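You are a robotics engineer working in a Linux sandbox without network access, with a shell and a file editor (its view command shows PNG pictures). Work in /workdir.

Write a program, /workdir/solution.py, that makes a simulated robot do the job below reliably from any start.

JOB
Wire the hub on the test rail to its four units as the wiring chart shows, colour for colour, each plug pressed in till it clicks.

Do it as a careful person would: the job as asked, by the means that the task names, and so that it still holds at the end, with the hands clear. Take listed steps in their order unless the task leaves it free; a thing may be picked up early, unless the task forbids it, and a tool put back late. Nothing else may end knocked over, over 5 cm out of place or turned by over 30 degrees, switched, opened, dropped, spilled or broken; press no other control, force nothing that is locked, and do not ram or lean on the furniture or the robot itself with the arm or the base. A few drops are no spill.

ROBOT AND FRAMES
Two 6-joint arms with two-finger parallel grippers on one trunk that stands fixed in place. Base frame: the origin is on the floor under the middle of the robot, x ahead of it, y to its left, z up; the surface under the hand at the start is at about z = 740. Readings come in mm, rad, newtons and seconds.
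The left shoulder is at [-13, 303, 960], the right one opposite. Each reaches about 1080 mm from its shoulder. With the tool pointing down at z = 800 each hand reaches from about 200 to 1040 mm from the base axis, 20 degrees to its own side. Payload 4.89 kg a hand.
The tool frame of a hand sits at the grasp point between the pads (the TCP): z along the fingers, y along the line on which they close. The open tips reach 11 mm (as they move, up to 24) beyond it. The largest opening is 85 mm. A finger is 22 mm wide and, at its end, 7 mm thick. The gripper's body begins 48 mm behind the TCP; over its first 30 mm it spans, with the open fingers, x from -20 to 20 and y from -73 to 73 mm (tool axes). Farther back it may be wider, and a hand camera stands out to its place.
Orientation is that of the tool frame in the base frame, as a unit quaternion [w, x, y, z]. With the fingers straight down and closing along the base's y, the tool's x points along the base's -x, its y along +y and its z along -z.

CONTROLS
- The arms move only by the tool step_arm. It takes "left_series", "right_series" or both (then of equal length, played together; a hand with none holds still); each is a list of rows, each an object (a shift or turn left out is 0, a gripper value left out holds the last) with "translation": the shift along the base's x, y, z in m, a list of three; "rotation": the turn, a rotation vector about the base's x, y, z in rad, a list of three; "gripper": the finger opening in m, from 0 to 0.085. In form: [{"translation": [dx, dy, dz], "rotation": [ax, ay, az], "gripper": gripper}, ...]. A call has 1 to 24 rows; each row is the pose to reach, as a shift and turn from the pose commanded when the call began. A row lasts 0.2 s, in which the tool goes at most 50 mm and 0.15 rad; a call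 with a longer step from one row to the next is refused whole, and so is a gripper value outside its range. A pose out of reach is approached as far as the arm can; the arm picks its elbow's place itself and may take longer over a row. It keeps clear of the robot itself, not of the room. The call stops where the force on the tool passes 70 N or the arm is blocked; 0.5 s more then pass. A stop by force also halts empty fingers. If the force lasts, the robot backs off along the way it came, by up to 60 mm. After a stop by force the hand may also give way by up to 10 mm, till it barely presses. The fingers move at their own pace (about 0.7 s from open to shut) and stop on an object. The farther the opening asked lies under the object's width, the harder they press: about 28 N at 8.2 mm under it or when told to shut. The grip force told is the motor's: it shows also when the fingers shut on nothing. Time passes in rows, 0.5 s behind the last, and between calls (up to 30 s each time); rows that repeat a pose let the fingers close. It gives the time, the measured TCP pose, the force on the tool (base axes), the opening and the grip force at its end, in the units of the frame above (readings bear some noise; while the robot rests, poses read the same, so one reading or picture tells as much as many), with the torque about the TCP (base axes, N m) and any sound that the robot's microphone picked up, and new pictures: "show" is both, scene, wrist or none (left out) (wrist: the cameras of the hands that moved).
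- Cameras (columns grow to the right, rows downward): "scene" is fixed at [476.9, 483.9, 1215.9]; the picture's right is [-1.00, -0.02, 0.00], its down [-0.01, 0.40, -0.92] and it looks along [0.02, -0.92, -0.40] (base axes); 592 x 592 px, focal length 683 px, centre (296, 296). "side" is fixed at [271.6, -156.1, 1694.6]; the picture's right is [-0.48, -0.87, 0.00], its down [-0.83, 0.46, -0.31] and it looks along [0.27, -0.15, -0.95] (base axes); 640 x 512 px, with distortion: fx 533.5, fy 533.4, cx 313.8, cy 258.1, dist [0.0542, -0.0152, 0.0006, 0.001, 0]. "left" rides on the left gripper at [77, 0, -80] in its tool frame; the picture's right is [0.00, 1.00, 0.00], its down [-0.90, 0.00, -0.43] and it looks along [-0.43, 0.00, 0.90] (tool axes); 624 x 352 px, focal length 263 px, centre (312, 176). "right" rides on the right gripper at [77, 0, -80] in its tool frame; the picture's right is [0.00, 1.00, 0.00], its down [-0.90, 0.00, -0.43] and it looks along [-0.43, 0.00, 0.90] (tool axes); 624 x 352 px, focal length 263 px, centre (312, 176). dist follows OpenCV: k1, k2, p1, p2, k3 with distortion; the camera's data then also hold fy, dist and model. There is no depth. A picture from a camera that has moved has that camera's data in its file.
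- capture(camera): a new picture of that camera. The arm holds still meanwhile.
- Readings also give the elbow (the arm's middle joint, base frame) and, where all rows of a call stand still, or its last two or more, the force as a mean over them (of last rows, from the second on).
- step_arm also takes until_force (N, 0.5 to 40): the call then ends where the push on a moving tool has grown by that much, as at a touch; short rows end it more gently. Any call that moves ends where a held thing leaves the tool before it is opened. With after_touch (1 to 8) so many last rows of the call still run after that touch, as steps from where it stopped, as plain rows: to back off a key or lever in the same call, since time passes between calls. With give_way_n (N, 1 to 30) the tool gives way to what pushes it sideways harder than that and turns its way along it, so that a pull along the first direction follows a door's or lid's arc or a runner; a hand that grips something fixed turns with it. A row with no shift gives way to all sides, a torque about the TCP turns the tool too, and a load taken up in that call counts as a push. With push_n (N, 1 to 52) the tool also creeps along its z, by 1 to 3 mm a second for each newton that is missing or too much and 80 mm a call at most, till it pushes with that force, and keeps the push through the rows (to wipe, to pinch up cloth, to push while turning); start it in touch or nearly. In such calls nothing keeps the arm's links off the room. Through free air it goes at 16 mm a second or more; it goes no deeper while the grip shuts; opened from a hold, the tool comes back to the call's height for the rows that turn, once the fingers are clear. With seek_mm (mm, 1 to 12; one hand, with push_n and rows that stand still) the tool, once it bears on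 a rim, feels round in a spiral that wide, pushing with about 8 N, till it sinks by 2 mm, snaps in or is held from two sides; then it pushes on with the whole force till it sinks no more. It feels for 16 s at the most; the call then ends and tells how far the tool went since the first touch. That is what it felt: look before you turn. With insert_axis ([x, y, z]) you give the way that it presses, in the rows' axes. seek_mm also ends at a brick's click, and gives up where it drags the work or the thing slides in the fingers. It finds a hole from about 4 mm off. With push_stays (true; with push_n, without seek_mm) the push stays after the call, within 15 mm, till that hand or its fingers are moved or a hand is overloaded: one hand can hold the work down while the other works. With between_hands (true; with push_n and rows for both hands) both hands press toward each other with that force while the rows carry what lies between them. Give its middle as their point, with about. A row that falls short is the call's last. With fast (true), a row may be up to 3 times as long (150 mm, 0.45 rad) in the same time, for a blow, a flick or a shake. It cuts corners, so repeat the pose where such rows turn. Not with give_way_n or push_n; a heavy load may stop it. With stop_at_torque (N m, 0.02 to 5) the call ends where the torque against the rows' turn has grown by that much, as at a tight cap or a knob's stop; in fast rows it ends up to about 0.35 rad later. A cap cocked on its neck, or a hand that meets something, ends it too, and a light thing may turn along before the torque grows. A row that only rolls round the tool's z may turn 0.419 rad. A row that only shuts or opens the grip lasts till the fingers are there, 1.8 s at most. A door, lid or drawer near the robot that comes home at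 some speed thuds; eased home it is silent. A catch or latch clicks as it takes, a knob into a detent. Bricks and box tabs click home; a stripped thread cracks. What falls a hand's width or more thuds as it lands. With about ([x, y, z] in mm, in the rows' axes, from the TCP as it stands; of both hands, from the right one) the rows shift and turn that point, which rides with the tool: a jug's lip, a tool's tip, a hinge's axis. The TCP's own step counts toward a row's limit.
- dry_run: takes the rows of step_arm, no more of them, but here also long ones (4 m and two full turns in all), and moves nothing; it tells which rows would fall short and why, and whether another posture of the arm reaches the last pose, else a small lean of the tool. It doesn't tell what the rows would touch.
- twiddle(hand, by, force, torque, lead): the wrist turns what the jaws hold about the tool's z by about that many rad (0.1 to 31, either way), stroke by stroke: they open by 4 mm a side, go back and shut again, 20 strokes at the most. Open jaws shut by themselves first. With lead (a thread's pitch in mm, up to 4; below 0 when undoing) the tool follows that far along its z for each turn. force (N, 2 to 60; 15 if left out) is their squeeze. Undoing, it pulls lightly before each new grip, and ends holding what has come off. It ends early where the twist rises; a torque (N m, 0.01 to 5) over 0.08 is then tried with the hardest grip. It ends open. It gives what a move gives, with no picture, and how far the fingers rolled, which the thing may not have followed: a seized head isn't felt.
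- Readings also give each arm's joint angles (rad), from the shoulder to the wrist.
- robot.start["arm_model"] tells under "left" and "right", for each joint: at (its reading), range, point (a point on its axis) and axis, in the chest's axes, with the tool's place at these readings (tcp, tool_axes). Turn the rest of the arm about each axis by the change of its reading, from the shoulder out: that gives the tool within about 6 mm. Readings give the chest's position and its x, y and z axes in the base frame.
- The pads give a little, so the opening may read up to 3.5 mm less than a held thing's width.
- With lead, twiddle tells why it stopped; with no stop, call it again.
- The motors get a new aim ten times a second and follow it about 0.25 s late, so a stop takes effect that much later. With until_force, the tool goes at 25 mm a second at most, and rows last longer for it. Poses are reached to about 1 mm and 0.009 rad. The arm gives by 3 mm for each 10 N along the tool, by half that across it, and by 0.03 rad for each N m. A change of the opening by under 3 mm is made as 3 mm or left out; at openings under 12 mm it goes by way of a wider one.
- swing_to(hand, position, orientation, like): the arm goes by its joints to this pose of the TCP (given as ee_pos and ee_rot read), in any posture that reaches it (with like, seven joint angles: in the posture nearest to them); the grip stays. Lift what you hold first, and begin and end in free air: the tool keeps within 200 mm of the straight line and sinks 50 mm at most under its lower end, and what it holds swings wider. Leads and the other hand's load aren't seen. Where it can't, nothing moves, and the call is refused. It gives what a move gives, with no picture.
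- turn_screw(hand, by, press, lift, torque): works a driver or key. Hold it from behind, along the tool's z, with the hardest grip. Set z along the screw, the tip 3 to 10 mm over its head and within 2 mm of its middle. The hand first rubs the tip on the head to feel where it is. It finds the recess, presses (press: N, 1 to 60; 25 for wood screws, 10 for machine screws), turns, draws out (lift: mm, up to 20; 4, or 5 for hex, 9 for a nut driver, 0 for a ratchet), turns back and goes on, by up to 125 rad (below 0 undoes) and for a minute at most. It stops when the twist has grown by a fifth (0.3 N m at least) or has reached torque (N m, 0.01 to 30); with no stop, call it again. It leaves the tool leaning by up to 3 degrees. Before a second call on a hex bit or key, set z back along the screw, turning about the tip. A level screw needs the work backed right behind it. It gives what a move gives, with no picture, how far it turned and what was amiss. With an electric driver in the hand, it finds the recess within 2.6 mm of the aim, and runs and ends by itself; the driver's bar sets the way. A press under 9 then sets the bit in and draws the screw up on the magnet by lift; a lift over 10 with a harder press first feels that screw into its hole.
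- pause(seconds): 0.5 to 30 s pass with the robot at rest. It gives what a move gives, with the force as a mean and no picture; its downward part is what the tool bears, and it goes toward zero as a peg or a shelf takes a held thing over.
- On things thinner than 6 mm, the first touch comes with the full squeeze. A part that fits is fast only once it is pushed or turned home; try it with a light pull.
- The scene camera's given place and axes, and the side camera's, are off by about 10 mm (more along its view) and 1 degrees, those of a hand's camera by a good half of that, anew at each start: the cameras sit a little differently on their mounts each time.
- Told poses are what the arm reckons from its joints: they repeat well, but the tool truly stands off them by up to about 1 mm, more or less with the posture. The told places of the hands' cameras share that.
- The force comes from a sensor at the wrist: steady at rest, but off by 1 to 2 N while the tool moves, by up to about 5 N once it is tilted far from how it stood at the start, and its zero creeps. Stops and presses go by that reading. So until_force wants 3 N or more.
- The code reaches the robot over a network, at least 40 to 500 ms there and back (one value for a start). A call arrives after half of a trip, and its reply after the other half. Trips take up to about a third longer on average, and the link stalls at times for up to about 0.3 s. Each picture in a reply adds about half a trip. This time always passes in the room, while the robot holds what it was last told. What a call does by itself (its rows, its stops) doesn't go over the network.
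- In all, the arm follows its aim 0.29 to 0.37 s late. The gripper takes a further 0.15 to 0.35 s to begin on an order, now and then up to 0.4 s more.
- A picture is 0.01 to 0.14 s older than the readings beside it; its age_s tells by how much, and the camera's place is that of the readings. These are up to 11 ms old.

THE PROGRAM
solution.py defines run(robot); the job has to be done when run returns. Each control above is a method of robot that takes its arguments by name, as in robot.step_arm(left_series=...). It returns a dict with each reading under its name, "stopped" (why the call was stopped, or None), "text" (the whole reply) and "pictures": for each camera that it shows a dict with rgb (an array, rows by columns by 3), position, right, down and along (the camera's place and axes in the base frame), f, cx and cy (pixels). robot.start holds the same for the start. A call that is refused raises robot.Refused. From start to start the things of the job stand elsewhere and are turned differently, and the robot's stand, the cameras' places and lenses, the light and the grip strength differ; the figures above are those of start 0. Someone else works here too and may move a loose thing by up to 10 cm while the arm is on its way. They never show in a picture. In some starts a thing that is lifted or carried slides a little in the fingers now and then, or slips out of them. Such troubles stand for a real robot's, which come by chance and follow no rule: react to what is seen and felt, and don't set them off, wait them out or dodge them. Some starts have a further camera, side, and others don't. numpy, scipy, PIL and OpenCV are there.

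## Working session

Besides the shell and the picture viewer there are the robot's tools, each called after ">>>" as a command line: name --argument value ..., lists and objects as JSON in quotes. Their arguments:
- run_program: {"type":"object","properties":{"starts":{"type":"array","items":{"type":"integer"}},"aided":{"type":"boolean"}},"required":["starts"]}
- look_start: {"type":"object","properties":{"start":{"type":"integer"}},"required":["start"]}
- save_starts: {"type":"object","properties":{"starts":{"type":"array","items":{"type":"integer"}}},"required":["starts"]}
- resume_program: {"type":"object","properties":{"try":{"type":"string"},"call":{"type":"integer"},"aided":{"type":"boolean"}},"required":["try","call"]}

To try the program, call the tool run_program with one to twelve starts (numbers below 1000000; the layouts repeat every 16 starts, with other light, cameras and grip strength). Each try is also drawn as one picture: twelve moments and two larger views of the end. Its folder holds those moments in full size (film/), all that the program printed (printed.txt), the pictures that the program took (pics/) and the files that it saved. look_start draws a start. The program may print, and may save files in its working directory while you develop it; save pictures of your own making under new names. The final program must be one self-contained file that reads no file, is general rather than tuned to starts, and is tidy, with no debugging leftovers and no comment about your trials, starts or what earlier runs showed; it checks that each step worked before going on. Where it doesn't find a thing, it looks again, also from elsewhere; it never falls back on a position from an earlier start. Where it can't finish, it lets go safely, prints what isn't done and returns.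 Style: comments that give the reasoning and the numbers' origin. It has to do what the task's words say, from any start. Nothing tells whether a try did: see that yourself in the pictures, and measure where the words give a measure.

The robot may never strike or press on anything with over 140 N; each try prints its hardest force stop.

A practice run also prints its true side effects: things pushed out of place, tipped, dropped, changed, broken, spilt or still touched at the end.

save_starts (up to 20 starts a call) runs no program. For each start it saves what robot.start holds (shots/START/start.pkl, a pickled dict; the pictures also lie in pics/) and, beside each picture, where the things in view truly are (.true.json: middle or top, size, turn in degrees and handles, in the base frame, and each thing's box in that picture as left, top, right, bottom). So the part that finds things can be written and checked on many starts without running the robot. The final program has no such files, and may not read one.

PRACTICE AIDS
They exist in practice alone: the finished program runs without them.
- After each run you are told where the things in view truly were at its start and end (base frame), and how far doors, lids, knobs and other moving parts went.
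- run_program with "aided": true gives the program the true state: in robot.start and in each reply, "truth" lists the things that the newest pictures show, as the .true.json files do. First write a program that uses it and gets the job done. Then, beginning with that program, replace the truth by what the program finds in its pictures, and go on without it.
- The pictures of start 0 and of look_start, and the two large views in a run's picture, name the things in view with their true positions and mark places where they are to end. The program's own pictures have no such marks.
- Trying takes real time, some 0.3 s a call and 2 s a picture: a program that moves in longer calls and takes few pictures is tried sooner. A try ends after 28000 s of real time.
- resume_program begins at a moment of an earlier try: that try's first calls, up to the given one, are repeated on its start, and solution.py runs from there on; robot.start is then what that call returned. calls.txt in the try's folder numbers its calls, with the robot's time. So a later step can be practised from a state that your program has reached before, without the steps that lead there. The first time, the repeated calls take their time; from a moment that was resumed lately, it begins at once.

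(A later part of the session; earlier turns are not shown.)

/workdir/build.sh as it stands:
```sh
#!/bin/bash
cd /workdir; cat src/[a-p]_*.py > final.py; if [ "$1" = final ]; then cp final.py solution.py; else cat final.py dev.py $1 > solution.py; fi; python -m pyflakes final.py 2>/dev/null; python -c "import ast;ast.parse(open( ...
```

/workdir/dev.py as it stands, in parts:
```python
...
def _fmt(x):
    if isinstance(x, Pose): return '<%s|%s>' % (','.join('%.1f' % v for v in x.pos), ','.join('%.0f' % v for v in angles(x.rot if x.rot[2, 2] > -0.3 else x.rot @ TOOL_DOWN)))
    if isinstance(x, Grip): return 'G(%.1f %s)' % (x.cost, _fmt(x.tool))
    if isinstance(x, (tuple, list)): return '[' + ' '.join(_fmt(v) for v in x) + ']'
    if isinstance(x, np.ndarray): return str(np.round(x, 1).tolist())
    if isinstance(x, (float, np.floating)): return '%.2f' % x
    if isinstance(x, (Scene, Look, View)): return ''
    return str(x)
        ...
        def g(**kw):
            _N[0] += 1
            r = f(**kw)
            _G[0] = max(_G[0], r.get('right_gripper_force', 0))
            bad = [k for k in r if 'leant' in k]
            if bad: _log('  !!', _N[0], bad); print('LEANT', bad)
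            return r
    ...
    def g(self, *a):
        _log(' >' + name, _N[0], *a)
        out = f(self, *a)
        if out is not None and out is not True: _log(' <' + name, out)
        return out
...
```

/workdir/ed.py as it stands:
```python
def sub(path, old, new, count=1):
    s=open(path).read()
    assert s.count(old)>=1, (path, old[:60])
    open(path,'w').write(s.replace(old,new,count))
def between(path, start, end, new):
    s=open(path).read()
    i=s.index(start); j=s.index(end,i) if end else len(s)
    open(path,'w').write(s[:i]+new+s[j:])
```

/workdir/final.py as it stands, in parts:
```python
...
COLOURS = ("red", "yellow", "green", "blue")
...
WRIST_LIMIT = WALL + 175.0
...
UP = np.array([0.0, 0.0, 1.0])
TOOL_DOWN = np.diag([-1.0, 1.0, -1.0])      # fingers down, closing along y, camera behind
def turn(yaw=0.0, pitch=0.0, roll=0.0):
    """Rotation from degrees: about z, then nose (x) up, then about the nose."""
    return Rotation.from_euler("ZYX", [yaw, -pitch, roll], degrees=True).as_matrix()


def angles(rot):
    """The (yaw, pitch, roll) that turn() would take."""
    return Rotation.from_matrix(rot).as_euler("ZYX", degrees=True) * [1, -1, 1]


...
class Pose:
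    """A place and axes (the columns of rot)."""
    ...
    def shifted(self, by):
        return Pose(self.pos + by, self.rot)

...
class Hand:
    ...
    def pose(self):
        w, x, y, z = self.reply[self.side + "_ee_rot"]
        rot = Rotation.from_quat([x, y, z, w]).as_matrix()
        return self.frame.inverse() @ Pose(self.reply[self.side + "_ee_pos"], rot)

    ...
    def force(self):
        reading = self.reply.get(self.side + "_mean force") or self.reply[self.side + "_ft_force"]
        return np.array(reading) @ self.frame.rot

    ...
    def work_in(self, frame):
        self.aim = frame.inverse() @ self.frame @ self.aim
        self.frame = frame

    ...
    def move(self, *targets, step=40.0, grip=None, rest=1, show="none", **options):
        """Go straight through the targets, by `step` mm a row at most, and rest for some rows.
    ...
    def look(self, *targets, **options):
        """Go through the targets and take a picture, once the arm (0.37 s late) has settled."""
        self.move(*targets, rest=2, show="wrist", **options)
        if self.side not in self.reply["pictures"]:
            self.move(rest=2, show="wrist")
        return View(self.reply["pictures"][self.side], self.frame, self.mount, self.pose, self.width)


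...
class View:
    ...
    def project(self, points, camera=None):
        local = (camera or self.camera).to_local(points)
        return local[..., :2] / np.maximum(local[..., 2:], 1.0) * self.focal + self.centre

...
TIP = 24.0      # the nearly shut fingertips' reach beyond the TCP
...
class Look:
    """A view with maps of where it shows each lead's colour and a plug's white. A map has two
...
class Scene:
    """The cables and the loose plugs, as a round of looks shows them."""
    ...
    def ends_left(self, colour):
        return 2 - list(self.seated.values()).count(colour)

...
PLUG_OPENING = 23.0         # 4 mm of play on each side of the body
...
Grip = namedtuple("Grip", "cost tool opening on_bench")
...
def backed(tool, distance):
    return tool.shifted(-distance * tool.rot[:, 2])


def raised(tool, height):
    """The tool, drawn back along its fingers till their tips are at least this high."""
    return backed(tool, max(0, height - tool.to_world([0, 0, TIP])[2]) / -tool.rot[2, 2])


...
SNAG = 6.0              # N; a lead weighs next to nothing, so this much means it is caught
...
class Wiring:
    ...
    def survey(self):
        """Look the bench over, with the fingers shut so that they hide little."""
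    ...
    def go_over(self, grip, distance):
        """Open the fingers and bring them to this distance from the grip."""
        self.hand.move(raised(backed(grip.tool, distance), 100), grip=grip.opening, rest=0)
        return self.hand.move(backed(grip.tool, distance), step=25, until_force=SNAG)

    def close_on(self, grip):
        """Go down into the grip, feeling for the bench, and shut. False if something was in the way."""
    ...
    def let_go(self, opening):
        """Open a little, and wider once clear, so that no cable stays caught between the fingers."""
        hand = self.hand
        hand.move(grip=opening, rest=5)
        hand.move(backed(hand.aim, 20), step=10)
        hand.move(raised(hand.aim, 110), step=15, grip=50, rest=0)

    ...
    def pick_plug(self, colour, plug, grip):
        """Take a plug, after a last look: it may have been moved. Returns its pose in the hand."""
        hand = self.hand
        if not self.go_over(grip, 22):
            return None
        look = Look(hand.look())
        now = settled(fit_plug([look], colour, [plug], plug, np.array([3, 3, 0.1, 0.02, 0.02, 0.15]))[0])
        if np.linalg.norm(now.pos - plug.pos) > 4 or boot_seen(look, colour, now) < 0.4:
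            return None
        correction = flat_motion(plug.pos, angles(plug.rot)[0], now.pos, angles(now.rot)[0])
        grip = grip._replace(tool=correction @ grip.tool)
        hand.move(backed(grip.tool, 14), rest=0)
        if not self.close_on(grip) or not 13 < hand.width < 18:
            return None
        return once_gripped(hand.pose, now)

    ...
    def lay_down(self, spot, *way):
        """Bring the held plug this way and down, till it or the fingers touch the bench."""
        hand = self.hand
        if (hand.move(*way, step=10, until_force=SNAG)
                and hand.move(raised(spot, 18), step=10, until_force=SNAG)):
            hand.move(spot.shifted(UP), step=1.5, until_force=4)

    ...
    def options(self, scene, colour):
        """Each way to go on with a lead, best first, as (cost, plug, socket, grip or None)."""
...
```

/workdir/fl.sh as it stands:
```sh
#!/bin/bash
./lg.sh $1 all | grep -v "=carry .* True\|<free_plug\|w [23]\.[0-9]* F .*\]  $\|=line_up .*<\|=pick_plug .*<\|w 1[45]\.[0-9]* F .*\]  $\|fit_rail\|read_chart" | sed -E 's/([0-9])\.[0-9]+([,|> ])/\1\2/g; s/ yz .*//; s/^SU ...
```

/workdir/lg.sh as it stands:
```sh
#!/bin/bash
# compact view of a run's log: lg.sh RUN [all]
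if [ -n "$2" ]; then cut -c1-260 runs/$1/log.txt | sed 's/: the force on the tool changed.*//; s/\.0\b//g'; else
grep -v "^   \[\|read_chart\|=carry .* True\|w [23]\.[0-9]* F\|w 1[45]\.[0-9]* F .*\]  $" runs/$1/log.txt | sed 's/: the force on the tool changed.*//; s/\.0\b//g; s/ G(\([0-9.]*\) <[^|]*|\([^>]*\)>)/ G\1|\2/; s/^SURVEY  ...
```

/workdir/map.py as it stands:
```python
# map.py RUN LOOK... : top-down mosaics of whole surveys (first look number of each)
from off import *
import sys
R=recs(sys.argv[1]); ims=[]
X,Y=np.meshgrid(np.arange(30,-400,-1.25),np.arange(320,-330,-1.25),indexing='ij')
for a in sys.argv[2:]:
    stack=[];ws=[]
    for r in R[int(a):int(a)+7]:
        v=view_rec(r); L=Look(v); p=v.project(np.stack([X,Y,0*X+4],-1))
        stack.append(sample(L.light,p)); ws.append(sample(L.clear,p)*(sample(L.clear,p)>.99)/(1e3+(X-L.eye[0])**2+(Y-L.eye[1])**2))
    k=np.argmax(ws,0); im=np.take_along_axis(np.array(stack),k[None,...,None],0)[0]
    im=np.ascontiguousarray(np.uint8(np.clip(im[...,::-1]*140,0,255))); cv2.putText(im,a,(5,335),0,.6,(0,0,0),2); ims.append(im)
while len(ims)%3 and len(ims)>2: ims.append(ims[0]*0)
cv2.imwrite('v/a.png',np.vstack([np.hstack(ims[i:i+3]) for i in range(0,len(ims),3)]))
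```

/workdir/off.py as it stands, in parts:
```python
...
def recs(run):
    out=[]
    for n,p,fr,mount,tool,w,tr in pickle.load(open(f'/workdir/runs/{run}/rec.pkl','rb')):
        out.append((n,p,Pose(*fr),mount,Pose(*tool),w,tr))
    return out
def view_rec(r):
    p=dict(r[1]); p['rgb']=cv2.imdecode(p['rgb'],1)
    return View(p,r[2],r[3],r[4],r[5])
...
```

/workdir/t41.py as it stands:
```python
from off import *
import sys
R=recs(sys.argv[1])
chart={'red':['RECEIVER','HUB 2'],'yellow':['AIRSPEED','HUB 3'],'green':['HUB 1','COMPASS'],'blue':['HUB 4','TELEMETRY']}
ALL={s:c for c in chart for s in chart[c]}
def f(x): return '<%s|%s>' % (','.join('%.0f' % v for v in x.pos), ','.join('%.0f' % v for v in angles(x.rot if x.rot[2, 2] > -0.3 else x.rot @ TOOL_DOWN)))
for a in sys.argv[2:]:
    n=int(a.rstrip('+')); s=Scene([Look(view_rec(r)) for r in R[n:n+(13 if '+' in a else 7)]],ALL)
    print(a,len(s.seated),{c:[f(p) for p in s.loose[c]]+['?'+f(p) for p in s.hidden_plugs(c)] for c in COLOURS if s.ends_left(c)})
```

>>> run_program --starts '[6,102]' --aided true

```text
start 6: the program ran to its end; ended at 306 s after 117 calls; force stops 0; side effects: none; picture: runs/030_start6/film.png
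truly, at the start (base frame, mm): red signal lead middle [549.0, -304.0, 744.0]; red lead plug middle [640.0, -308.0, 745.0], turned -110.0 degrees; red lead plug middle [636.0, -357.0, 745.0], turned -111.0 degrees; yellow signal lead middle [497.0, -68.0, 743.0]; yellow lead plug middle [594.0, -61.0, 745.0], turned -100.0 degrees; yellow lead plug middle [585.0, -108.0, 745.0], turned -100.0 degrees; green signal lead middle [455.0, -440.0, 743.0]; green lead plug middle [535.0, -387.0, 745.0], turned -71.0 degrees; green lead plug middle [551.0, -432.0, 745.0], turned -71.0 degrees; blue signal lead middle [532.0, -246.0, 746.0]; blue lead plug middle [623.0, -235.0, 746.0], turned -93.0 degrees; blue lead plug middle [595.0, -187.0, 749.0], turned 172.0 degrees; tail servo middle [587.0, 78.0, 762.0], turned 0.0 degrees; tail servo middle [587.0, 130.0, 762.0], turned 0.0 degrees; servo arm middle [487.0, 181.0, 759.0], turned -90.0 degrees; thumb nut middle [487.0, 235.0, 764.0], turned -90.0 degrees
truly, at the end (base frame, mm): red signal lead middle [511.0, -302.0, 744.0]; red lead plug middle [569.0, -210.0, 745.0], turned -49.0 degrees; red lead plug middle [615.0, -308.0, 745.0], turned -73.0 degrees; yellow signal lead middle [497.0, -68.0, 743.0]; yellow lead plug middle [594.0, -61.0, 745.0], turned -100.0 degrees; yellow lead plug middle [585.0, -108.0, 745.0], turned -100.0 degrees; green signal lead middle [455.0, -440.0, 743.0]; green lead plug middle [535.0, -387.0, 745.0], turned -71.0 degrees; green lead plug middle [551.0, -432.0, 745.0], turned -71.0 degrees; blue signal lead middle [553.0, -400.0, 766.0]; blue lead plug middle [679.0, -475.0, 794.0], turned -89.0 degrees; blue lead plug middle [526.0, -258.0, 749.0], turned 4.0 degrees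; servo arm middle [487.0, 289.0, 759.0], turned -90.0 degrees; thumb nut middle [487.0, 235.0, 764.0], turned -90.0 degrees; clamp bar middle [487.0, 385.0, 746.0], turned -90.0 degrees; peg strip middle [487.0, 235.0, 749.0], turned -90.0 degrees

start 102: the program ran to its end; ended at 361 s after 134 calls; force stops 0; side effects: none; picture: runs/030_start102/film.png
truly, at the start (base frame, mm): red signal lead middle [549.0, -304.0, 744.0]; red lead plug middle [640.0, -308.0, 745.0], turned -110.0 degrees; red lead plug middle [636.0, -357.0, 745.0], turned -111.0 degrees; yellow signal lead middle [497.0, -68.0, 743.0]; yellow lead plug middle [594.0, -61.0, 745.0], turned -100.0 degrees; yellow lead plug middle [585.0, -108.0, 745.0], turned -100.0 degrees; green signal lead middle [455.0, -440.0, 743.0]; green lead plug middle [535.0, -387.0, 745.0], turned -71.0 degrees; green lead plug middle [551.0, -432.0, 745.0], turned -71.0 degrees; blue signal lead middle [532.0, -246.0, 746.0]; blue lead plug middle [623.0, -235.0, 746.0], turned -93.0 degrees; blue lead plug middle [595.0, -187.0, 749.0], turned 172.0 degrees; tail servo middle [587.0, 78.0, 762.0], turned 0.0 degrees; tail servo middle [587.0, 130.0, 762.0], turned 0.0 degrees; servo arm middle [487.0, 181.0, 759.0], turned -90.0 degrees; thumb nut middle [487.0, 235.0, 764.0], turned -90.0 degrees
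truly, at the end (base frame, mm): red signal lead middle [475.0, -381.0, 746.0]; red lead plug middle [513.0, -294.0, 745.0], turned -38.0 degrees; red lead plug middle [537.0, -309.0, 745.0], turned -28.0 degrees; yellow signal lead middle [497.0, -68.0, 743.0]; yellow lead plug middle [594.0, -61.0, 745.0], turned -100.0 degrees; yellow lead plug middle [585.0, -108.0, 745.0], turned -100.0 degrees; green signal lead middle [455.0, -440.0, 743.0]; green lead plug middle [535.0, -387.0, 745.0], turned -70.0 degrees; green lead plug middle [551.0, -432.0, 745.0], turned -71.0 degrees; blue signal lead middle [538.0, -451.0, 771.0]; blue lead plug middle [679.0, -475.0, 794.0], turned -90.0 degrees; blue lead plug middle [495.0, -338.0, 748.0], turned -13.0 degrees; servo arm middle [487.0, 289.0, 759.0], turned -90.0 degrees; thumb nut middle [487.0, 235.0, 764.0], turned -90.0 degrees; clamp bar middle [487.0, 385.0, 746.0], turned -90.0 degrees; peg strip middle [487.0, 235.0, 749.0], turned -90.0 degrees
```

```bash
cd /workdir && for r in 030_start6 030_start102; do ./fl.sh $r | tail -14| cut -c1-260; grep fit_rail runs/$r/log.txt; done; python map.py 030_start6 $(grep SURVEY runs/030_start6/log.txt | awk '{print $5}' | tail -3); cp v/a.png v/a1.png;  python map.py 030_start102 $(grep SURVEY runs/030_start102/log.txt | awk '{print $5}' | tail -3); python -c "
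import cv2,numpy as np; cv2.imwrite('v/a.png',np.vstack([cv2.imread('v/a1.png'),cv2.imread('v/a.png')]))"
```

```text
L10 n0  [r [<-51,-86,5|-21> <-47,-37,5|-20>]] [y [<-102,162,5|-10> <-93,209,5|-10>]] [g [<-136,-162,5|19> <-152,-116,5|19>]] [b [<-64,35,6|-3,-7,-2> <-92,83,9|54,5,81>]]
 >lay_anew 19  blue
 >lay_down 28 <-197,90,27|0,2,0> <-62,37,99|-3,-5,-2> <-237,90,317|0,2,0>
L18 n0  [r [<-157,-15,5|-21> <-151,23,5|-24>]] [y [<-102,162,5|-10> <-93,209,5|-10>]] [g [<-136,-162,5|19> <-152,-117,5|19>]] [b [<-189,93,8|-27,-13,-11> <-193,59,9|-5,1,80>]]
 >free_plug 44  blue <-193,59,9|-5,1,80>
 >drag 45 G(1 <-233,62,26|-2,-15,0>)
L25 n0  [r [<-145,-20,5|-42> <-96,85,5|-19>]] [y [<-102,162,5|-10> <-93,209,5|-10>]] [g [<-136,-162,5|19> <-152,-117,5|19>]] [b [<-156,132,8|-35,-13,-17> <-141,114,9|2,1,78>]]
 >free_plug 64  blue <-141,114,9|2,1,78>
 >drag 65 G(1 <-190,112,26|6,30,0>)
L32 n0  [r [<-130,-27,5|-21> <-105,70,5|10>]] [y [<-102,162,5|-11> <-93,209,5|-10>]] [g [<-136,-162,5|19> <-152,-117,5|20>]] [b [<-147,129,8|-10,-13,-10> <-154,72,8|9,1,80>]]
 >wire 84  blue <-147,129,8|-10,-13,-10> TELEMETRY G(2 <-152,140,30|-5,-2,-25>)
  =press 106 CLICK
L41 n1  [r [<-118,60,5|41> <-72,-37,5|16>]] [y [<-102,162,5|-10> <-93,209,5|-10>]] [g [<-152,-117,5|19> <-136,-162,5|19>]] [b [<-161,11,9|79,4,70>]]
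END real 180 MB 262 grip [29.50]
    fit_rail_and_mount [<687.2,-269.1,739.9|0,-0,0> [-0.2, 5.4, -12.9] [-3.2, 2.2, 7.7] 50 0.11]
 >free_plug 42  blue <-194,56,10|-5,4,-30>
 >drag 43 G(0 <-238,59,26|-7,15,0>)
L23 n0  [r [<-96,33,5|-21> <-121,-32,5|-24>]] [y [<-101,161,5|-10> <-93,209,5|-10>]] [g [<-152,-117,5|19> <-136,-162,5|19>]] [b [<-154,97,8|-34,-12,-13> <-141,64,8|-5,1,81>]]
 >free_plug 62  blue <-141,64,8|-5,1,81>
 >drag 63 G(0 <-186,67,26|1,-15,0>)
L30 n0  [r [<-166,-47,5|14> <-165,-31,5|12>]] [y [<-101,161,5|-10> <-93,208,5|-10>]] [g [<-152,-117,5|19> <-136,-162,5|19>]] [b [<-198,60,6|4,-12,0> <-215,-29,8|9,2,80>]]
 >wire 82  blue <-198,60,6|4,-12,0> TELEMETRY G(2 <-201,66,30|5,-11,-15>)
    call 90 t 250 <-201,67,30|6,-11,-15> w 0 F [-2, 1, 0.2]  2 : the held thing left the tool; the comma 
  =pick_plug 90 None
L38 n0  [r [<-165,-31,5|12> <-166,-46,5|14>]] [y [<-101,161,5|-10> <-93,209,5|-10>]] [g [<-152,-117,5|19> <-136,-162,5|19>]] [b [<-199,37,8|-7,-13,-9> <-214,-29,10|10,7,69>]]
 >wire 101  blue <-199,37,8|-7,-13,-9> TELEMETRY G(2 <-200,47,31|-7,-11,-24>)
  =press 123 CLICK
L47 n1  [r [<-174,-24,5|52> <-149,-39,5|62>]] [y [<-101,161,5|-10> <-93,209,5|-10>]] [g [<-136,-162,5|19> <-152,-117,5|20>]] [b [<-192,-68,8|77,-2,32>]]
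END real 200 MB 263 grip [39.40]
    fit_rail_and_mount [<687.1,-270.1,740.4|0,-0,0> [-4.3, -1.1, 0.5] [4.0, -5.3, 7.5] 47 0.07]
```

View /workdir/v/a.png

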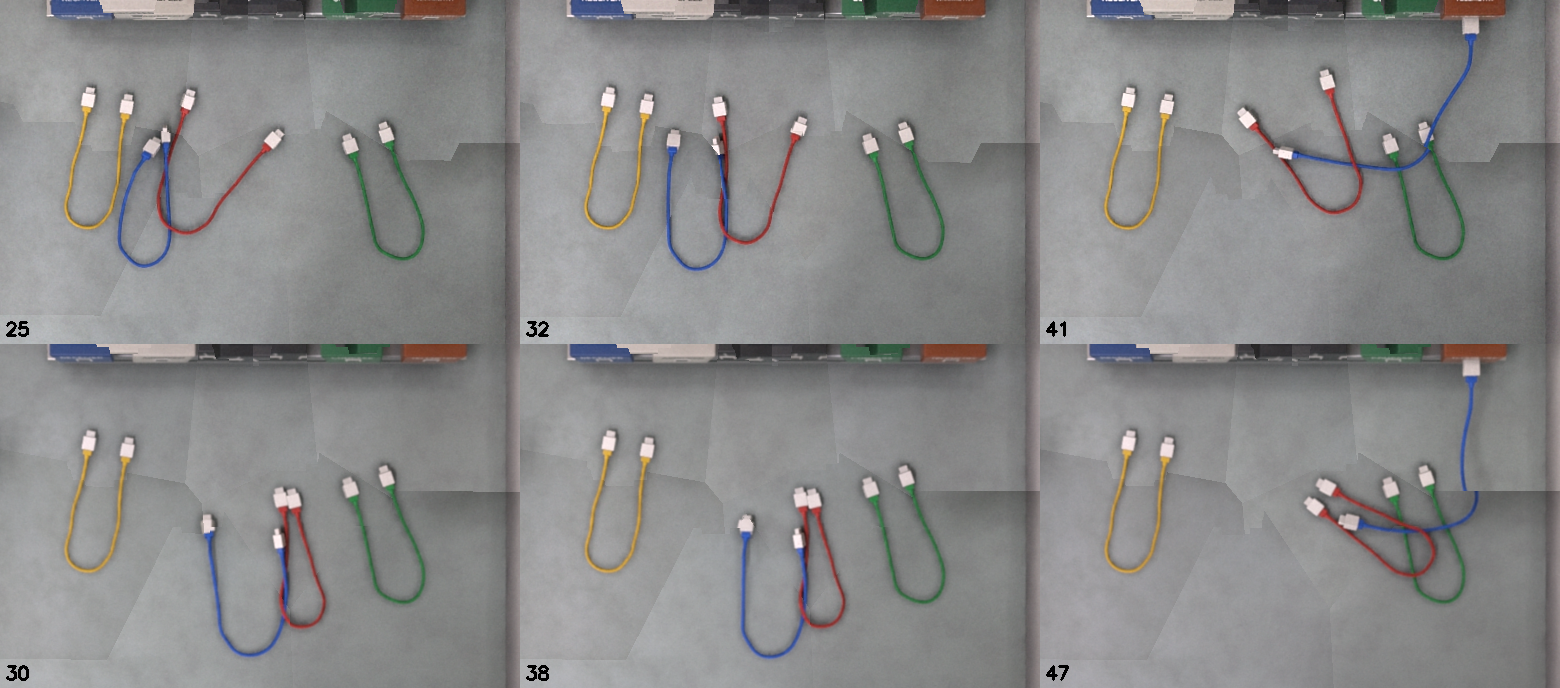

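```bash
cd /workdir && grep -l topple keep/* runs/*/solution.py | head -3; f=$(grep -l "def topple" keep/* runs/*/solution.py | tail -1); grep -A22 "def topple" $f; grep -B3 -A6 ">topple" runs/*/log.txt | cut -c1-220 | head -40
```

```text
runs/013_start0/solution.py
runs/014_start0/solution.py
runs/015_start0/solution.py
```

```bash
cd /workdir && cat > x8.py <<'EOF'

def setup(robot, rail, mount, seated):
    job = Wiring(robot); H = job.hand
    H.work_in(Pose(rail, np.eye(3))); H.wrist_limit = WRIST_LIMIT; H.mount = np.array(mount) * [1, 1, 1, 1e-3, 1e-3, 1e-3]
    job.chart = {'red': ['RECEIVER', 'HUB 2'], 'yellow': ['AIRSPEED', 'HUB 3'], 'green': ['HUB 1', 'COMPASS'], 'blue': ['HUB 4', 'TELEMETRY']}
    job.seated = seated; job.lanes = {}
    return job

def roll_flat(self, plug, to):
    hand = self.hand
    yaw, pitch, roll = angles(plug.rot)
    level = Pose(plug.pos, turn(yaw))
    side = np.sign(roll - to)
    corners = np.array([[0, y, z] for y in (-7.4, 7.4) for z in (-5, 5)])
    def top(r):
        return turn(roll=r) @ corners[np.argmax(corners @ turn(roll=to + side * 45)[2])]
    tool = level @ Pose(top(roll) + [0, 0, TIP], TOOL_DOWN)
    hand.move(raised(tool, 100), grip=0, rest=0)
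    hand.move(backed(tool, 6), step=20)
    print('touch', hand.move(backed(tool, -4), step=0.6, until_force=3), hand.aim.pos - tool.pos, hand.force)
    hand.move(rest=2); print(hand.force)
    start = hand.aim
    for part in np.array_split(np.linspace(roll, to, 13)[1:], 4):
        hand.move(*[start.shifted(level.rot @ (2 * (top(r) - top(roll)))) for r in part], rest=2); print(part[-1], hand.force.round(1))
    hand.move(hand.aim.shifted(8 * UP), step=1)
    hand.move(raised(hand.aim, 100))

def _run(robot):
    job = setup(robot, [687.2, -269.1, 739.9], [-0.2, 5.4, -12.9, -3.2, 2.2, 7.7], {'TELEMETRY': 'blue'})
    scene = job.survey()
    for k in range(2):
        plug = scene.loose['blue'][0]; print(_fmt(plug))
        roll = angles(plug.rot)[2]
        if abs(roll) < 40: break
        roll_flat(job, plug, 0 if k == 0 else 180 * np.sign(roll))
        scene = job.survey()
    print(_fmt(scene.loose['blue']))
EOF
./build.sh x8.py
```

```text
(no output)
```

>>> resume_program --try "030_start6" --call 117 --aided true

```text
start 6: the program ran to its end; ended at 409 s after 44 calls; force stops 0; side effects: none; picture: runs/031_start6/film.png
truly, at the start (base frame, mm): red signal lead middle [549.0, -304.0, 744.0]; red lead plug middle [640.0, -308.0, 745.0], turned -110.0 degrees; red lead plug middle [636.0, -357.0, 745.0], turned -111.0 degrees; yellow signal lead middle [497.0, -68.0, 743.0]; yellow lead plug middle [594.0, -61.0, 745.0], turned -100.0 degrees; yellow lead plug middle [585.0, -108.0, 745.0], turned -100.0 degrees; green signal lead middle [455.0, -440.0, 743.0]; green lead plug middle [535.0, -387.0, 745.0], turned -71.0 degrees; green lead plug middle [551.0, -432.0, 745.0], turned -71.0 degrees; blue signal lead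 middle [532.0, -246.0, 746.0]; blue lead plug middle [623.0, -235.0, 746.0], turned -93.0 degrees; blue lead plug middle [595.0, -187.0, 749.0], turned 172.0 degrees; tail servo middle [587.0, 78.0, 762.0], turned 0.0 degrees; tail servo middle [587.0, 130.0, 762.0], turned 0.0 degrees; servo arm middle [487.0, 181.0, 759.0], turned -90.0 degrees; thumb nut middle [487.0, 235.0, 764.0], turned -90.0 degrees
truly, at the end (base frame, mm): red signal lead middle [513.0, -303.0, 744.0]; red lead plug middle [569.0, -210.0, 745.0], turned -47.0 degrees; red lead plug middle [618.0, -307.0, 745.0], turned -73.0 degrees; yellow signal lead middle [497.0, -68.0, 743.0]; yellow lead plug middle [594.0, -61.0, 745.0], turned -100.0 degrees; yellow lead plug middle [585.0, -108.0, 745.0], turned -100.0 degrees; green signal lead middle [455.0, -440.0, 743.0]; green lead plug middle [535.0, -387.0, 745.0], turned -70.0 degrees; green lead plug middle [551.0, -432.0, 745.0], turned -71.0 degrees; blue signal lead middle [553.0, -402.0, 767.0]; blue lead plug middle [679.0, -474.0, 794.0], turned -92.0 degrees; blue lead plug middle [523.0, -263.0, 750.0], turned 1.0 degrees; tail servo middle [587.0, 78.0, 762.0], turned 0.0 degrees; servo arm middle [487.0, 289.0, 759.0], turned -90.0 degrees; thumb nut middle [487.0, 235.0, 764.0], turned -90.0 degrees; clamp bar middle [487.0, 385.0, 746.0], turned -90.0 degrees
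<-161.0,11.5,9.4|79,4,70>
touch False [ 0.30542849 -1.10197393 -0.88301198] [ 0.1 -0.2  1.5]
[ 0.28 -0.22  1.25]
52.29578817132534 [0.6 0.1 0.5]
34.86385878088356 [0.8 0.3 0.5]
17.43192939044178 [0.7 0.2 0.7]
0.0 [-0.   0.1  6.5]
<-165.2,8.0,9.8|86,4,51>
touch False [-0.07365632  0.66774323  1.77433081] [0.2 0.1 0.6]
[ 0.32 -0.04  0.3 ]
83.38624167660399 [ 0.1  0.1 -0.4]
115.59082778440266 [ 0.2 -0.  -0.3]
147.79541389220134 [-0.1  0.1 -0.1]
180.0 [-0.1  0.3  0.4]
[<-164.3,7.5,9.5|85,4,52>]
```

```bash
cd /workdir && python - <<'EOF'
from ed import *
sub('x8.py',"    hand.move(rest=2); print(hand.force)\n","    hand.move(hand.aim.shifted(-1.0 * UP), rest=2); print(hand.force)\n")
sub('x8.py',"rest=2); print(part[-1], hand.force.round(1))","rest=2, push_n=4); print(part[-1], hand.force.round(1), (hand.pose.pos - start.pos).round(1))")
sub('x8.py',"    hand.move(hand.aim.shifted(8 * UP), step=1)\n","    hand.look(); hand.aim = hand.pose; hand.look(hand.aim.shifted(12 * UP), step=1)\n")
sub('x8.py',"    for part in np.array_split(np.linspace(roll, to, 13)[1:], 4):","    hand.look()\n    for part in np.array_split(np.linspace(roll, to, 19)[1:], 1):")
sub('x8.py',"range(2)","range(1)")
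EOF
./build.sh x8.py
```

```text
(no output)
```

>>> resume_program --try "030_start6" --call 117 --aided true

```text
start 6: the program ran to its end; ended at 367 s after 25 calls; force stops 0; side effects: none; picture: runs/032_start6/film.png
truly, at the start (base frame, mm): red signal lead middle [549.0, -304.0, 744.0]; red lead plug middle [640.0, -308.0, 745.0], turned -110.0 degrees; red lead plug middle [636.0, -357.0, 745.0], turned -111.0 degrees; yellow signal lead middle [497.0, -68.0, 743.0]; yellow lead plug middle [594.0, -61.0, 745.0], turned -100.0 degrees; yellow lead plug middle [585.0, -108.0, 745.0], turned -100.0 degrees; green signal lead middle [455.0, -440.0, 743.0]; green lead plug middle [535.0, -387.0, 745.0], turned -71.0 degrees; green lead plug middle [551.0, -432.0, 745.0], turned -71.0 degrees; blue signal lead middle [532.0, -246.0, 746.0]; blue lead plug middle [623.0, -235.0, 746.0], turned -93.0 degrees; blue lead plug middle [595.0, -187.0, 749.0], turned 172.0 degrees; tail servo middle [587.0, 78.0, 762.0], turned 0.0 degrees; tail servo middle [587.0, 130.0, 762.0], turned 0.0 degrees; servo arm middle [487.0, 181.0, 759.0], turned -90.0 degrees; thumb nut middle [487.0, 235.0, 764.0], turned -90.0 degrees
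truly, at the end (base frame, mm): red signal lead middle [512.0, -302.0, 744.0]; red lead plug middle [569.0, -209.0, 745.0], turned -49.0 degrees; red lead plug middle [618.0, -307.0, 745.0], turned -75.0 degrees; yellow signal lead middle [497.0, -68.0, 743.0]; yellow lead plug middle [594.0, -61.0, 745.0], turned -100.0 degrees; yellow lead plug middle [585.0, -108.0, 745.0], turned -100.0 degrees; green signal lead middle [455.0, -440.0, 743.0]; green lead plug middle [535.0, -387.0, 745.0], turned -71.0 degrees; green lead plug middle [551.0, -432.0, 745.0], turned -71.0 degrees; blue signal lead middle [553.0, -401.0, 767.0]; blue lead plug middle [679.0, -474.0, 794.0], turned -92.0 degrees; blue lead plug middle [522.0, -261.0, 750.0], turned 2.0 degrees; tail servo middle [587.0, 78.0, 762.0], turned 0.0 degrees; servo arm middle [487.0, 289.0, 759.0], turned -90.0 degrees; thumb nut middle [487.0, 235.0, 764.0], turned -90.0 degrees; clamp bar middle [487.0, 385.0, 746.0], turned -90.0 degrees
<-161.0,11.5,9.4|79,4,70>
touch False [ 0.31549372 -0.58111883 -0.91127813] [ 0.8 -0.3  1.7]
[ 0.78 -0.28  2.63]
0.0 [0.7 0.2 5.2] [-19.    4.2  -4. ]
[<-164.9,8.8,9.8|86,4,53>]
```

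```bash
cd /workdir && cat > t44.py <<'EOF'
from off import *
import sys
R=recs(sys.argv[1]); P=np.array([float(x) for x in sys.argv[2].split(',')]); row=[]
for n in sys.argv[3:]:
    v=view_rec(R[int(n)]); c=v.project(P); h=int(35*v.focal/np.linalg.norm(v.camera.pos-P))
    row.append(cv2.resize(cv2.getRectSubPix(np.uint8(v.rgb[...,::-1]),(2*h,2*h),tuple(map(float,c))),(360,360),interpolation=cv2.INTER_CUBIC))
cv2.imwrite('v/a.png',np.hstack(row))
EOF
python t44.py 032_start6 -165,10,8 7 8 9 10
```

```text
(no output)
```

View /workdir/v/a.png

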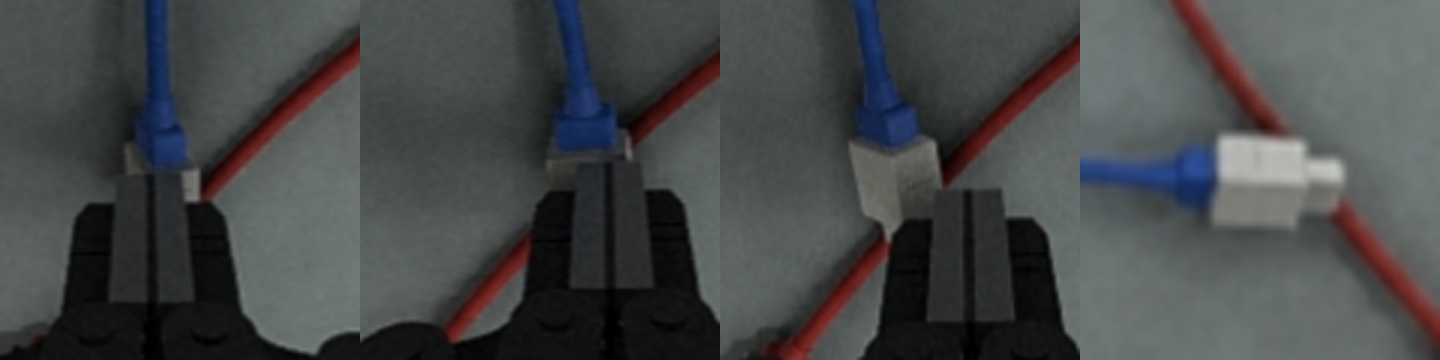

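```bash
cd /workdir && python - <<'EOF'
s=open('x8.py').read()
s=s[:s.index('def _run')]+'''
def wring(self, plug, to):
    hand = self.hand
    yaw, pitch, roll = angles(plug.rot)
    tool = Pose(plug.pos + [0, 0, TIP - 5], turn(yaw) @ TOOL_DOWN)
    grip = Grip(0, tool, 24, False)
    print(self.go_over(grip, 12), self.close_on(grip), hand.width)
    start = hand.aim
    high = Pose([-140, -110, 300], start.rot)
    print(hand.move(start.shifted(60 * UP), high, step=10, until_force=SNAG), hand.force)
    ys = np.linspace(yaw, to, 4)[1:]
    for y in ys:
        print(hand.move(Pose(high.pos, turn(y) @ TOOL_DOWN), until_force=SNAG), hand.force)
    hand.robot.capture(camera='scene'); hand.robot.pause(seconds=10)
    for y in np.linspace(to, yaw, 4)[1:]:
        hand.move(Pose(high.pos, turn(y) @ TOOL_DOWN), until_force=SNAG)
    self.lay_down(start.shifted([-50, -30, 0]), start.shifted([-50, -30, 60]))
    self.let_go(PLUG_OPENING)

def _run(robot):
    job = setup(robot, [687.2, -269.1, 739.9], [-0.2, 5.4, -12.9, -3.2, 2.2, 7.7], {'TELEMETRY': 'blue'})
    scene = job.survey()
    for to in (-60, -220):
        plug = scene.loose['blue'][0]; print(_fmt(plug))
        if abs(angles(plug.rot)[2]) < 20: break
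        wring(job, plug, to)
        scene = job.survey()
    print(_fmt(scene.loose['blue']))
'''
open('x9.py','w').write(s)
EOF
./build.sh x9.py
```

```text
(no output)
```

>>> resume_program --try "030_start6" --call 117 --aided true

```text
start 6: the program ran to its end; ended at 563 s after 80 calls; force stops 0; side effects: none; picture: runs/033_start6/film.png
truly, at the start (base frame, mm): red signal lead middle [549.0, -304.0, 744.0]; red lead plug middle [640.0, -308.0, 745.0], turned -110.0 degrees; red lead plug middle [636.0, -357.0, 745.0], turned -111.0 degrees; yellow signal lead middle [497.0, -68.0, 743.0]; yellow lead plug middle [594.0, -61.0, 745.0], turned -100.0 degrees; yellow lead plug middle [585.0, -108.0, 745.0], turned -100.0 degrees; green signal lead middle [455.0, -440.0, 743.0]; green lead plug middle [535.0, -387.0, 745.0], turned -71.0 degrees; green lead plug middle [551.0, -432.0, 745.0], turned -71.0 degrees; blue signal lead middle [532.0, -246.0, 746.0]; blue lead plug middle [623.0, -235.0, 746.0], turned -93.0 degrees; blue lead plug middle [595.0, -187.0, 749.0], turned 172.0 degrees; tail servo middle [587.0, 78.0, 762.0], turned 0.0 degrees; tail servo middle [587.0, 130.0, 762.0], turned 0.0 degrees; servo arm middle [487.0, 181.0, 759.0], turned -90.0 degrees; thumb nut middle [487.0, 235.0, 764.0], turned -90.0 degrees
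truly, at the end (base frame, mm): red signal lead middle [596.0, -447.0, 778.0]; red lead plug middle [523.0, -381.0, 755.0], turned 37.0 degrees; red lead plug middle [573.0, -364.0, 748.0], turned 36.0 degrees; yellow signal lead middle [497.0, -68.0, 743.0]; yellow lead plug middle [594.0, -61.0, 745.0], turned -100.0 degrees; yellow lead plug middle [585.0, -108.0, 745.0], turned -100.0 degrees; green signal lead middle [455.0, -440.0, 743.0]; green lead plug middle [535.0, -387.0, 745.0], turned -70.0 degrees; green lead plug middle [551.0, -432.0, 745.0], turned -71.0 degrees; blue signal lead middle [525.0, -430.0, 785.0]; blue lead plug middle [679.0, -474.0, 794.0], turned -92.0 degrees; blue lead plug middle [449.0, -342.0, 748.0], turned -54.0 degrees; wiring chart middle [852.0, -311.0, 873.0], turned -93.0 degrees; servo arm middle [487.0, 289.0, 759.0], turned -90.0 degrees; thumb nut middle [487.0, 235.0, 764.0], turned -90.0 degrees; clamp bar middle [487.0, 385.0, 746.0], turned -90.0 degrees
<-161.1,11.6,9.4|79,4,70>
True True 9.9
True [ 0.2  0.3 -0.6]
True [ 0.6  0.2 -0.6]
True [ 0.3  0.4 -0.9]
True [ 0.3 -0.2 -0.3]
<-209.3,-26.6,8.5|56,-2,37>
True True 17.9
True [-0.3  0.6 -1. ]
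True [ 0.5 -0.4 -0.9]
True [ 0.1 -0.4 -0.8]
False [ 0.5 -0.3 -0.1]
[<-238.0,-72.0,7.5|35,-1,-23>]
```

```bash
cd /workdir && python map.py 033_start6 $(grep SURVEY runs/033_start6/log.txt | awk '{print $5}' | tail -3); ls runs/033_start6/pics | grep scene.png; grep call runs/033_start6/log.txt | cut -c1-160; python -c "
import cv2,numpy as np,glob
a=cv2.imread('v/a.png'); s=[cv2.imread(f) for f in sorted(glob.glob('runs/033_start6/pics/*scene.png'))[-2:]]
s=np.hstack(s); s=np.pad(s,((0,0),(0,a.shape[1]-s.shape[1]),(0,0))); cv2.imwrite('v/a.png',np.vstack([a,s]))"
```

```text
173_scene.png
214_scene.png
SURVEY call 8 looks 0 t 321.80 cpu 5 seated 1  
    call 13 t 340.10 <-161.5,11.1,28.8|79,0,0> w 9.90 F [0.2, 0.3, 0.1]  
SURVEY call 42 looks 7 t 439.30 cpu 16 seated 1  
    call 47 t 460.60 <-209.5,-26.9,27.9|56,-0,0> w 17.90 F [0.4, -0.0, 0.3]  
    call 52 t 484.20 <-140.6,-111.5,300.4|173,0,0> w 17.90 F [0.5, -0.3, -0.1] SHORT 
SURVEY call 76 looks 20 t 562.80 cpu 13 seated 1  
```

View /workdir/v/a.png

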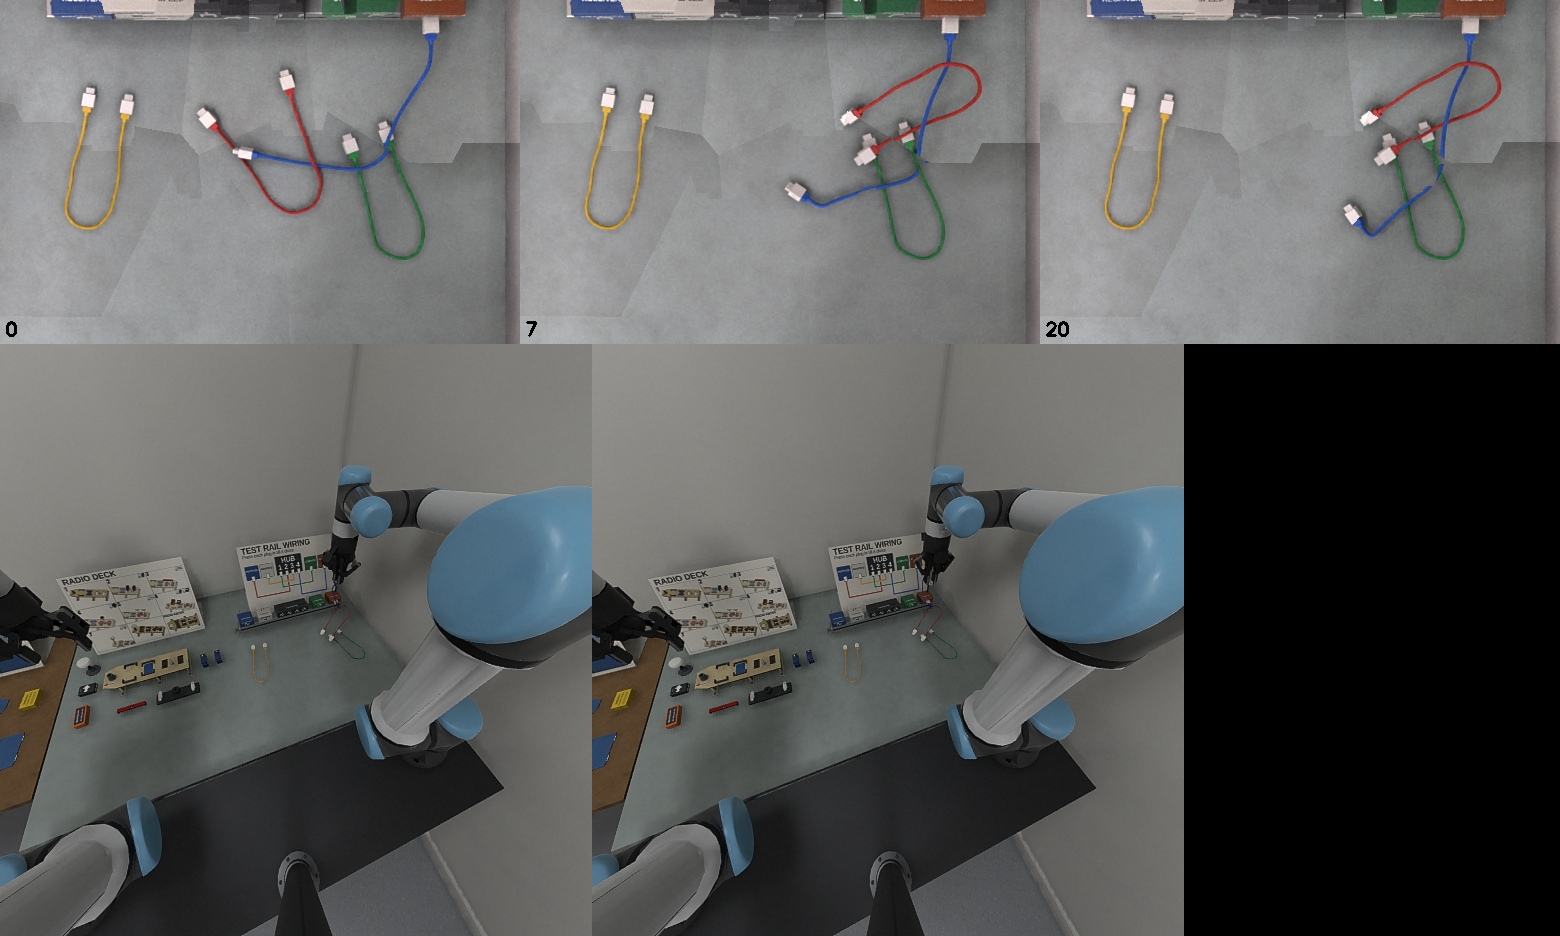

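```bash
cd /workdir
cat > t45.py <<'EOF'
exec(open('t41.py').read().split('for a in')[0])
for a in sys.argv[2:]:
    n=int(a.rstrip('+')); s=Scene([Look(view_rec(r)) for r in R[n:n+(13 if '+' in a else 7)]],ALL)
    w=Wiring.__new__(Wiring); w.chart=chart
    for c in COLOURS:
        if s.ends_left(c): print(a,c,[(round(k,1),f(p),so,g and (round(g.cost,1),f(g.tool))) for k,p,so,g in w.options(s,c)])
EOF
python t45.py 029_start102 145+ 158+ 171+ 2>&1 | sed 's/np.float64//g' | tail; python t44.py 029_start102 -90,122,10 171 173 179 181
```

```text
145+ red [(8, '<-58,127,12|57,-38,2>', 'RECEIVER', None)]
145+ blue [((8.0), '<-169,77,9|9,-1,66>', 'TELEMETRY', None), ((18.0), '<-169,77,9|9,-1,66>', 'HUB 4', None), ((20.1), '<-155,121,5|7,-0,0>', 'HUB 4', ((0.1), '<-163,120,25|7,2,0>')), ((22.6), '<-155,121,5|7,-0,0>', 'TELEMETRY', ((2.4), '<-164,127,29|8,2,-16>'))]
158+ red [(8, '<-83,111,13|93,-32,46>', 'RECEIVER', None)]
158+ blue [((8.0), '<-169,77,9|10,-0,67>', 'TELEMETRY', None), ((18.0), '<-169,77,9|10,-0,67>', 'HUB 4', None), ((20.1), '<-156,121,5|7,-0,0>', 'HUB 4', ((0.1), '<-163,121,25|7,2,-0>')), ((22.6), '<-156,121,5|7,-0,0>', 'TELEMETRY', ((2.4), '<-164,127,29|8,2,-16>'))]
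171+ red [(8, '<-82,110,12|92,-31,49>', 'RECEIVER', None)]
171+ blue [((8.0), '<-169,77,9|9,-0,66>', 'TELEMETRY', None), ((18.0), '<-169,77,9|9,-0,66>', 'HUB 4', None), ((20.1), '<-155,122,5|7,-0,0>', 'HUB 4', ((0.1), '<-163,121,25|7,2,0>')), ((22.6), '<-155,122,5|7,-0,0>', 'TELEMETRY', ((2.4), '<-164,127,29|8,2,-16>'))]
```

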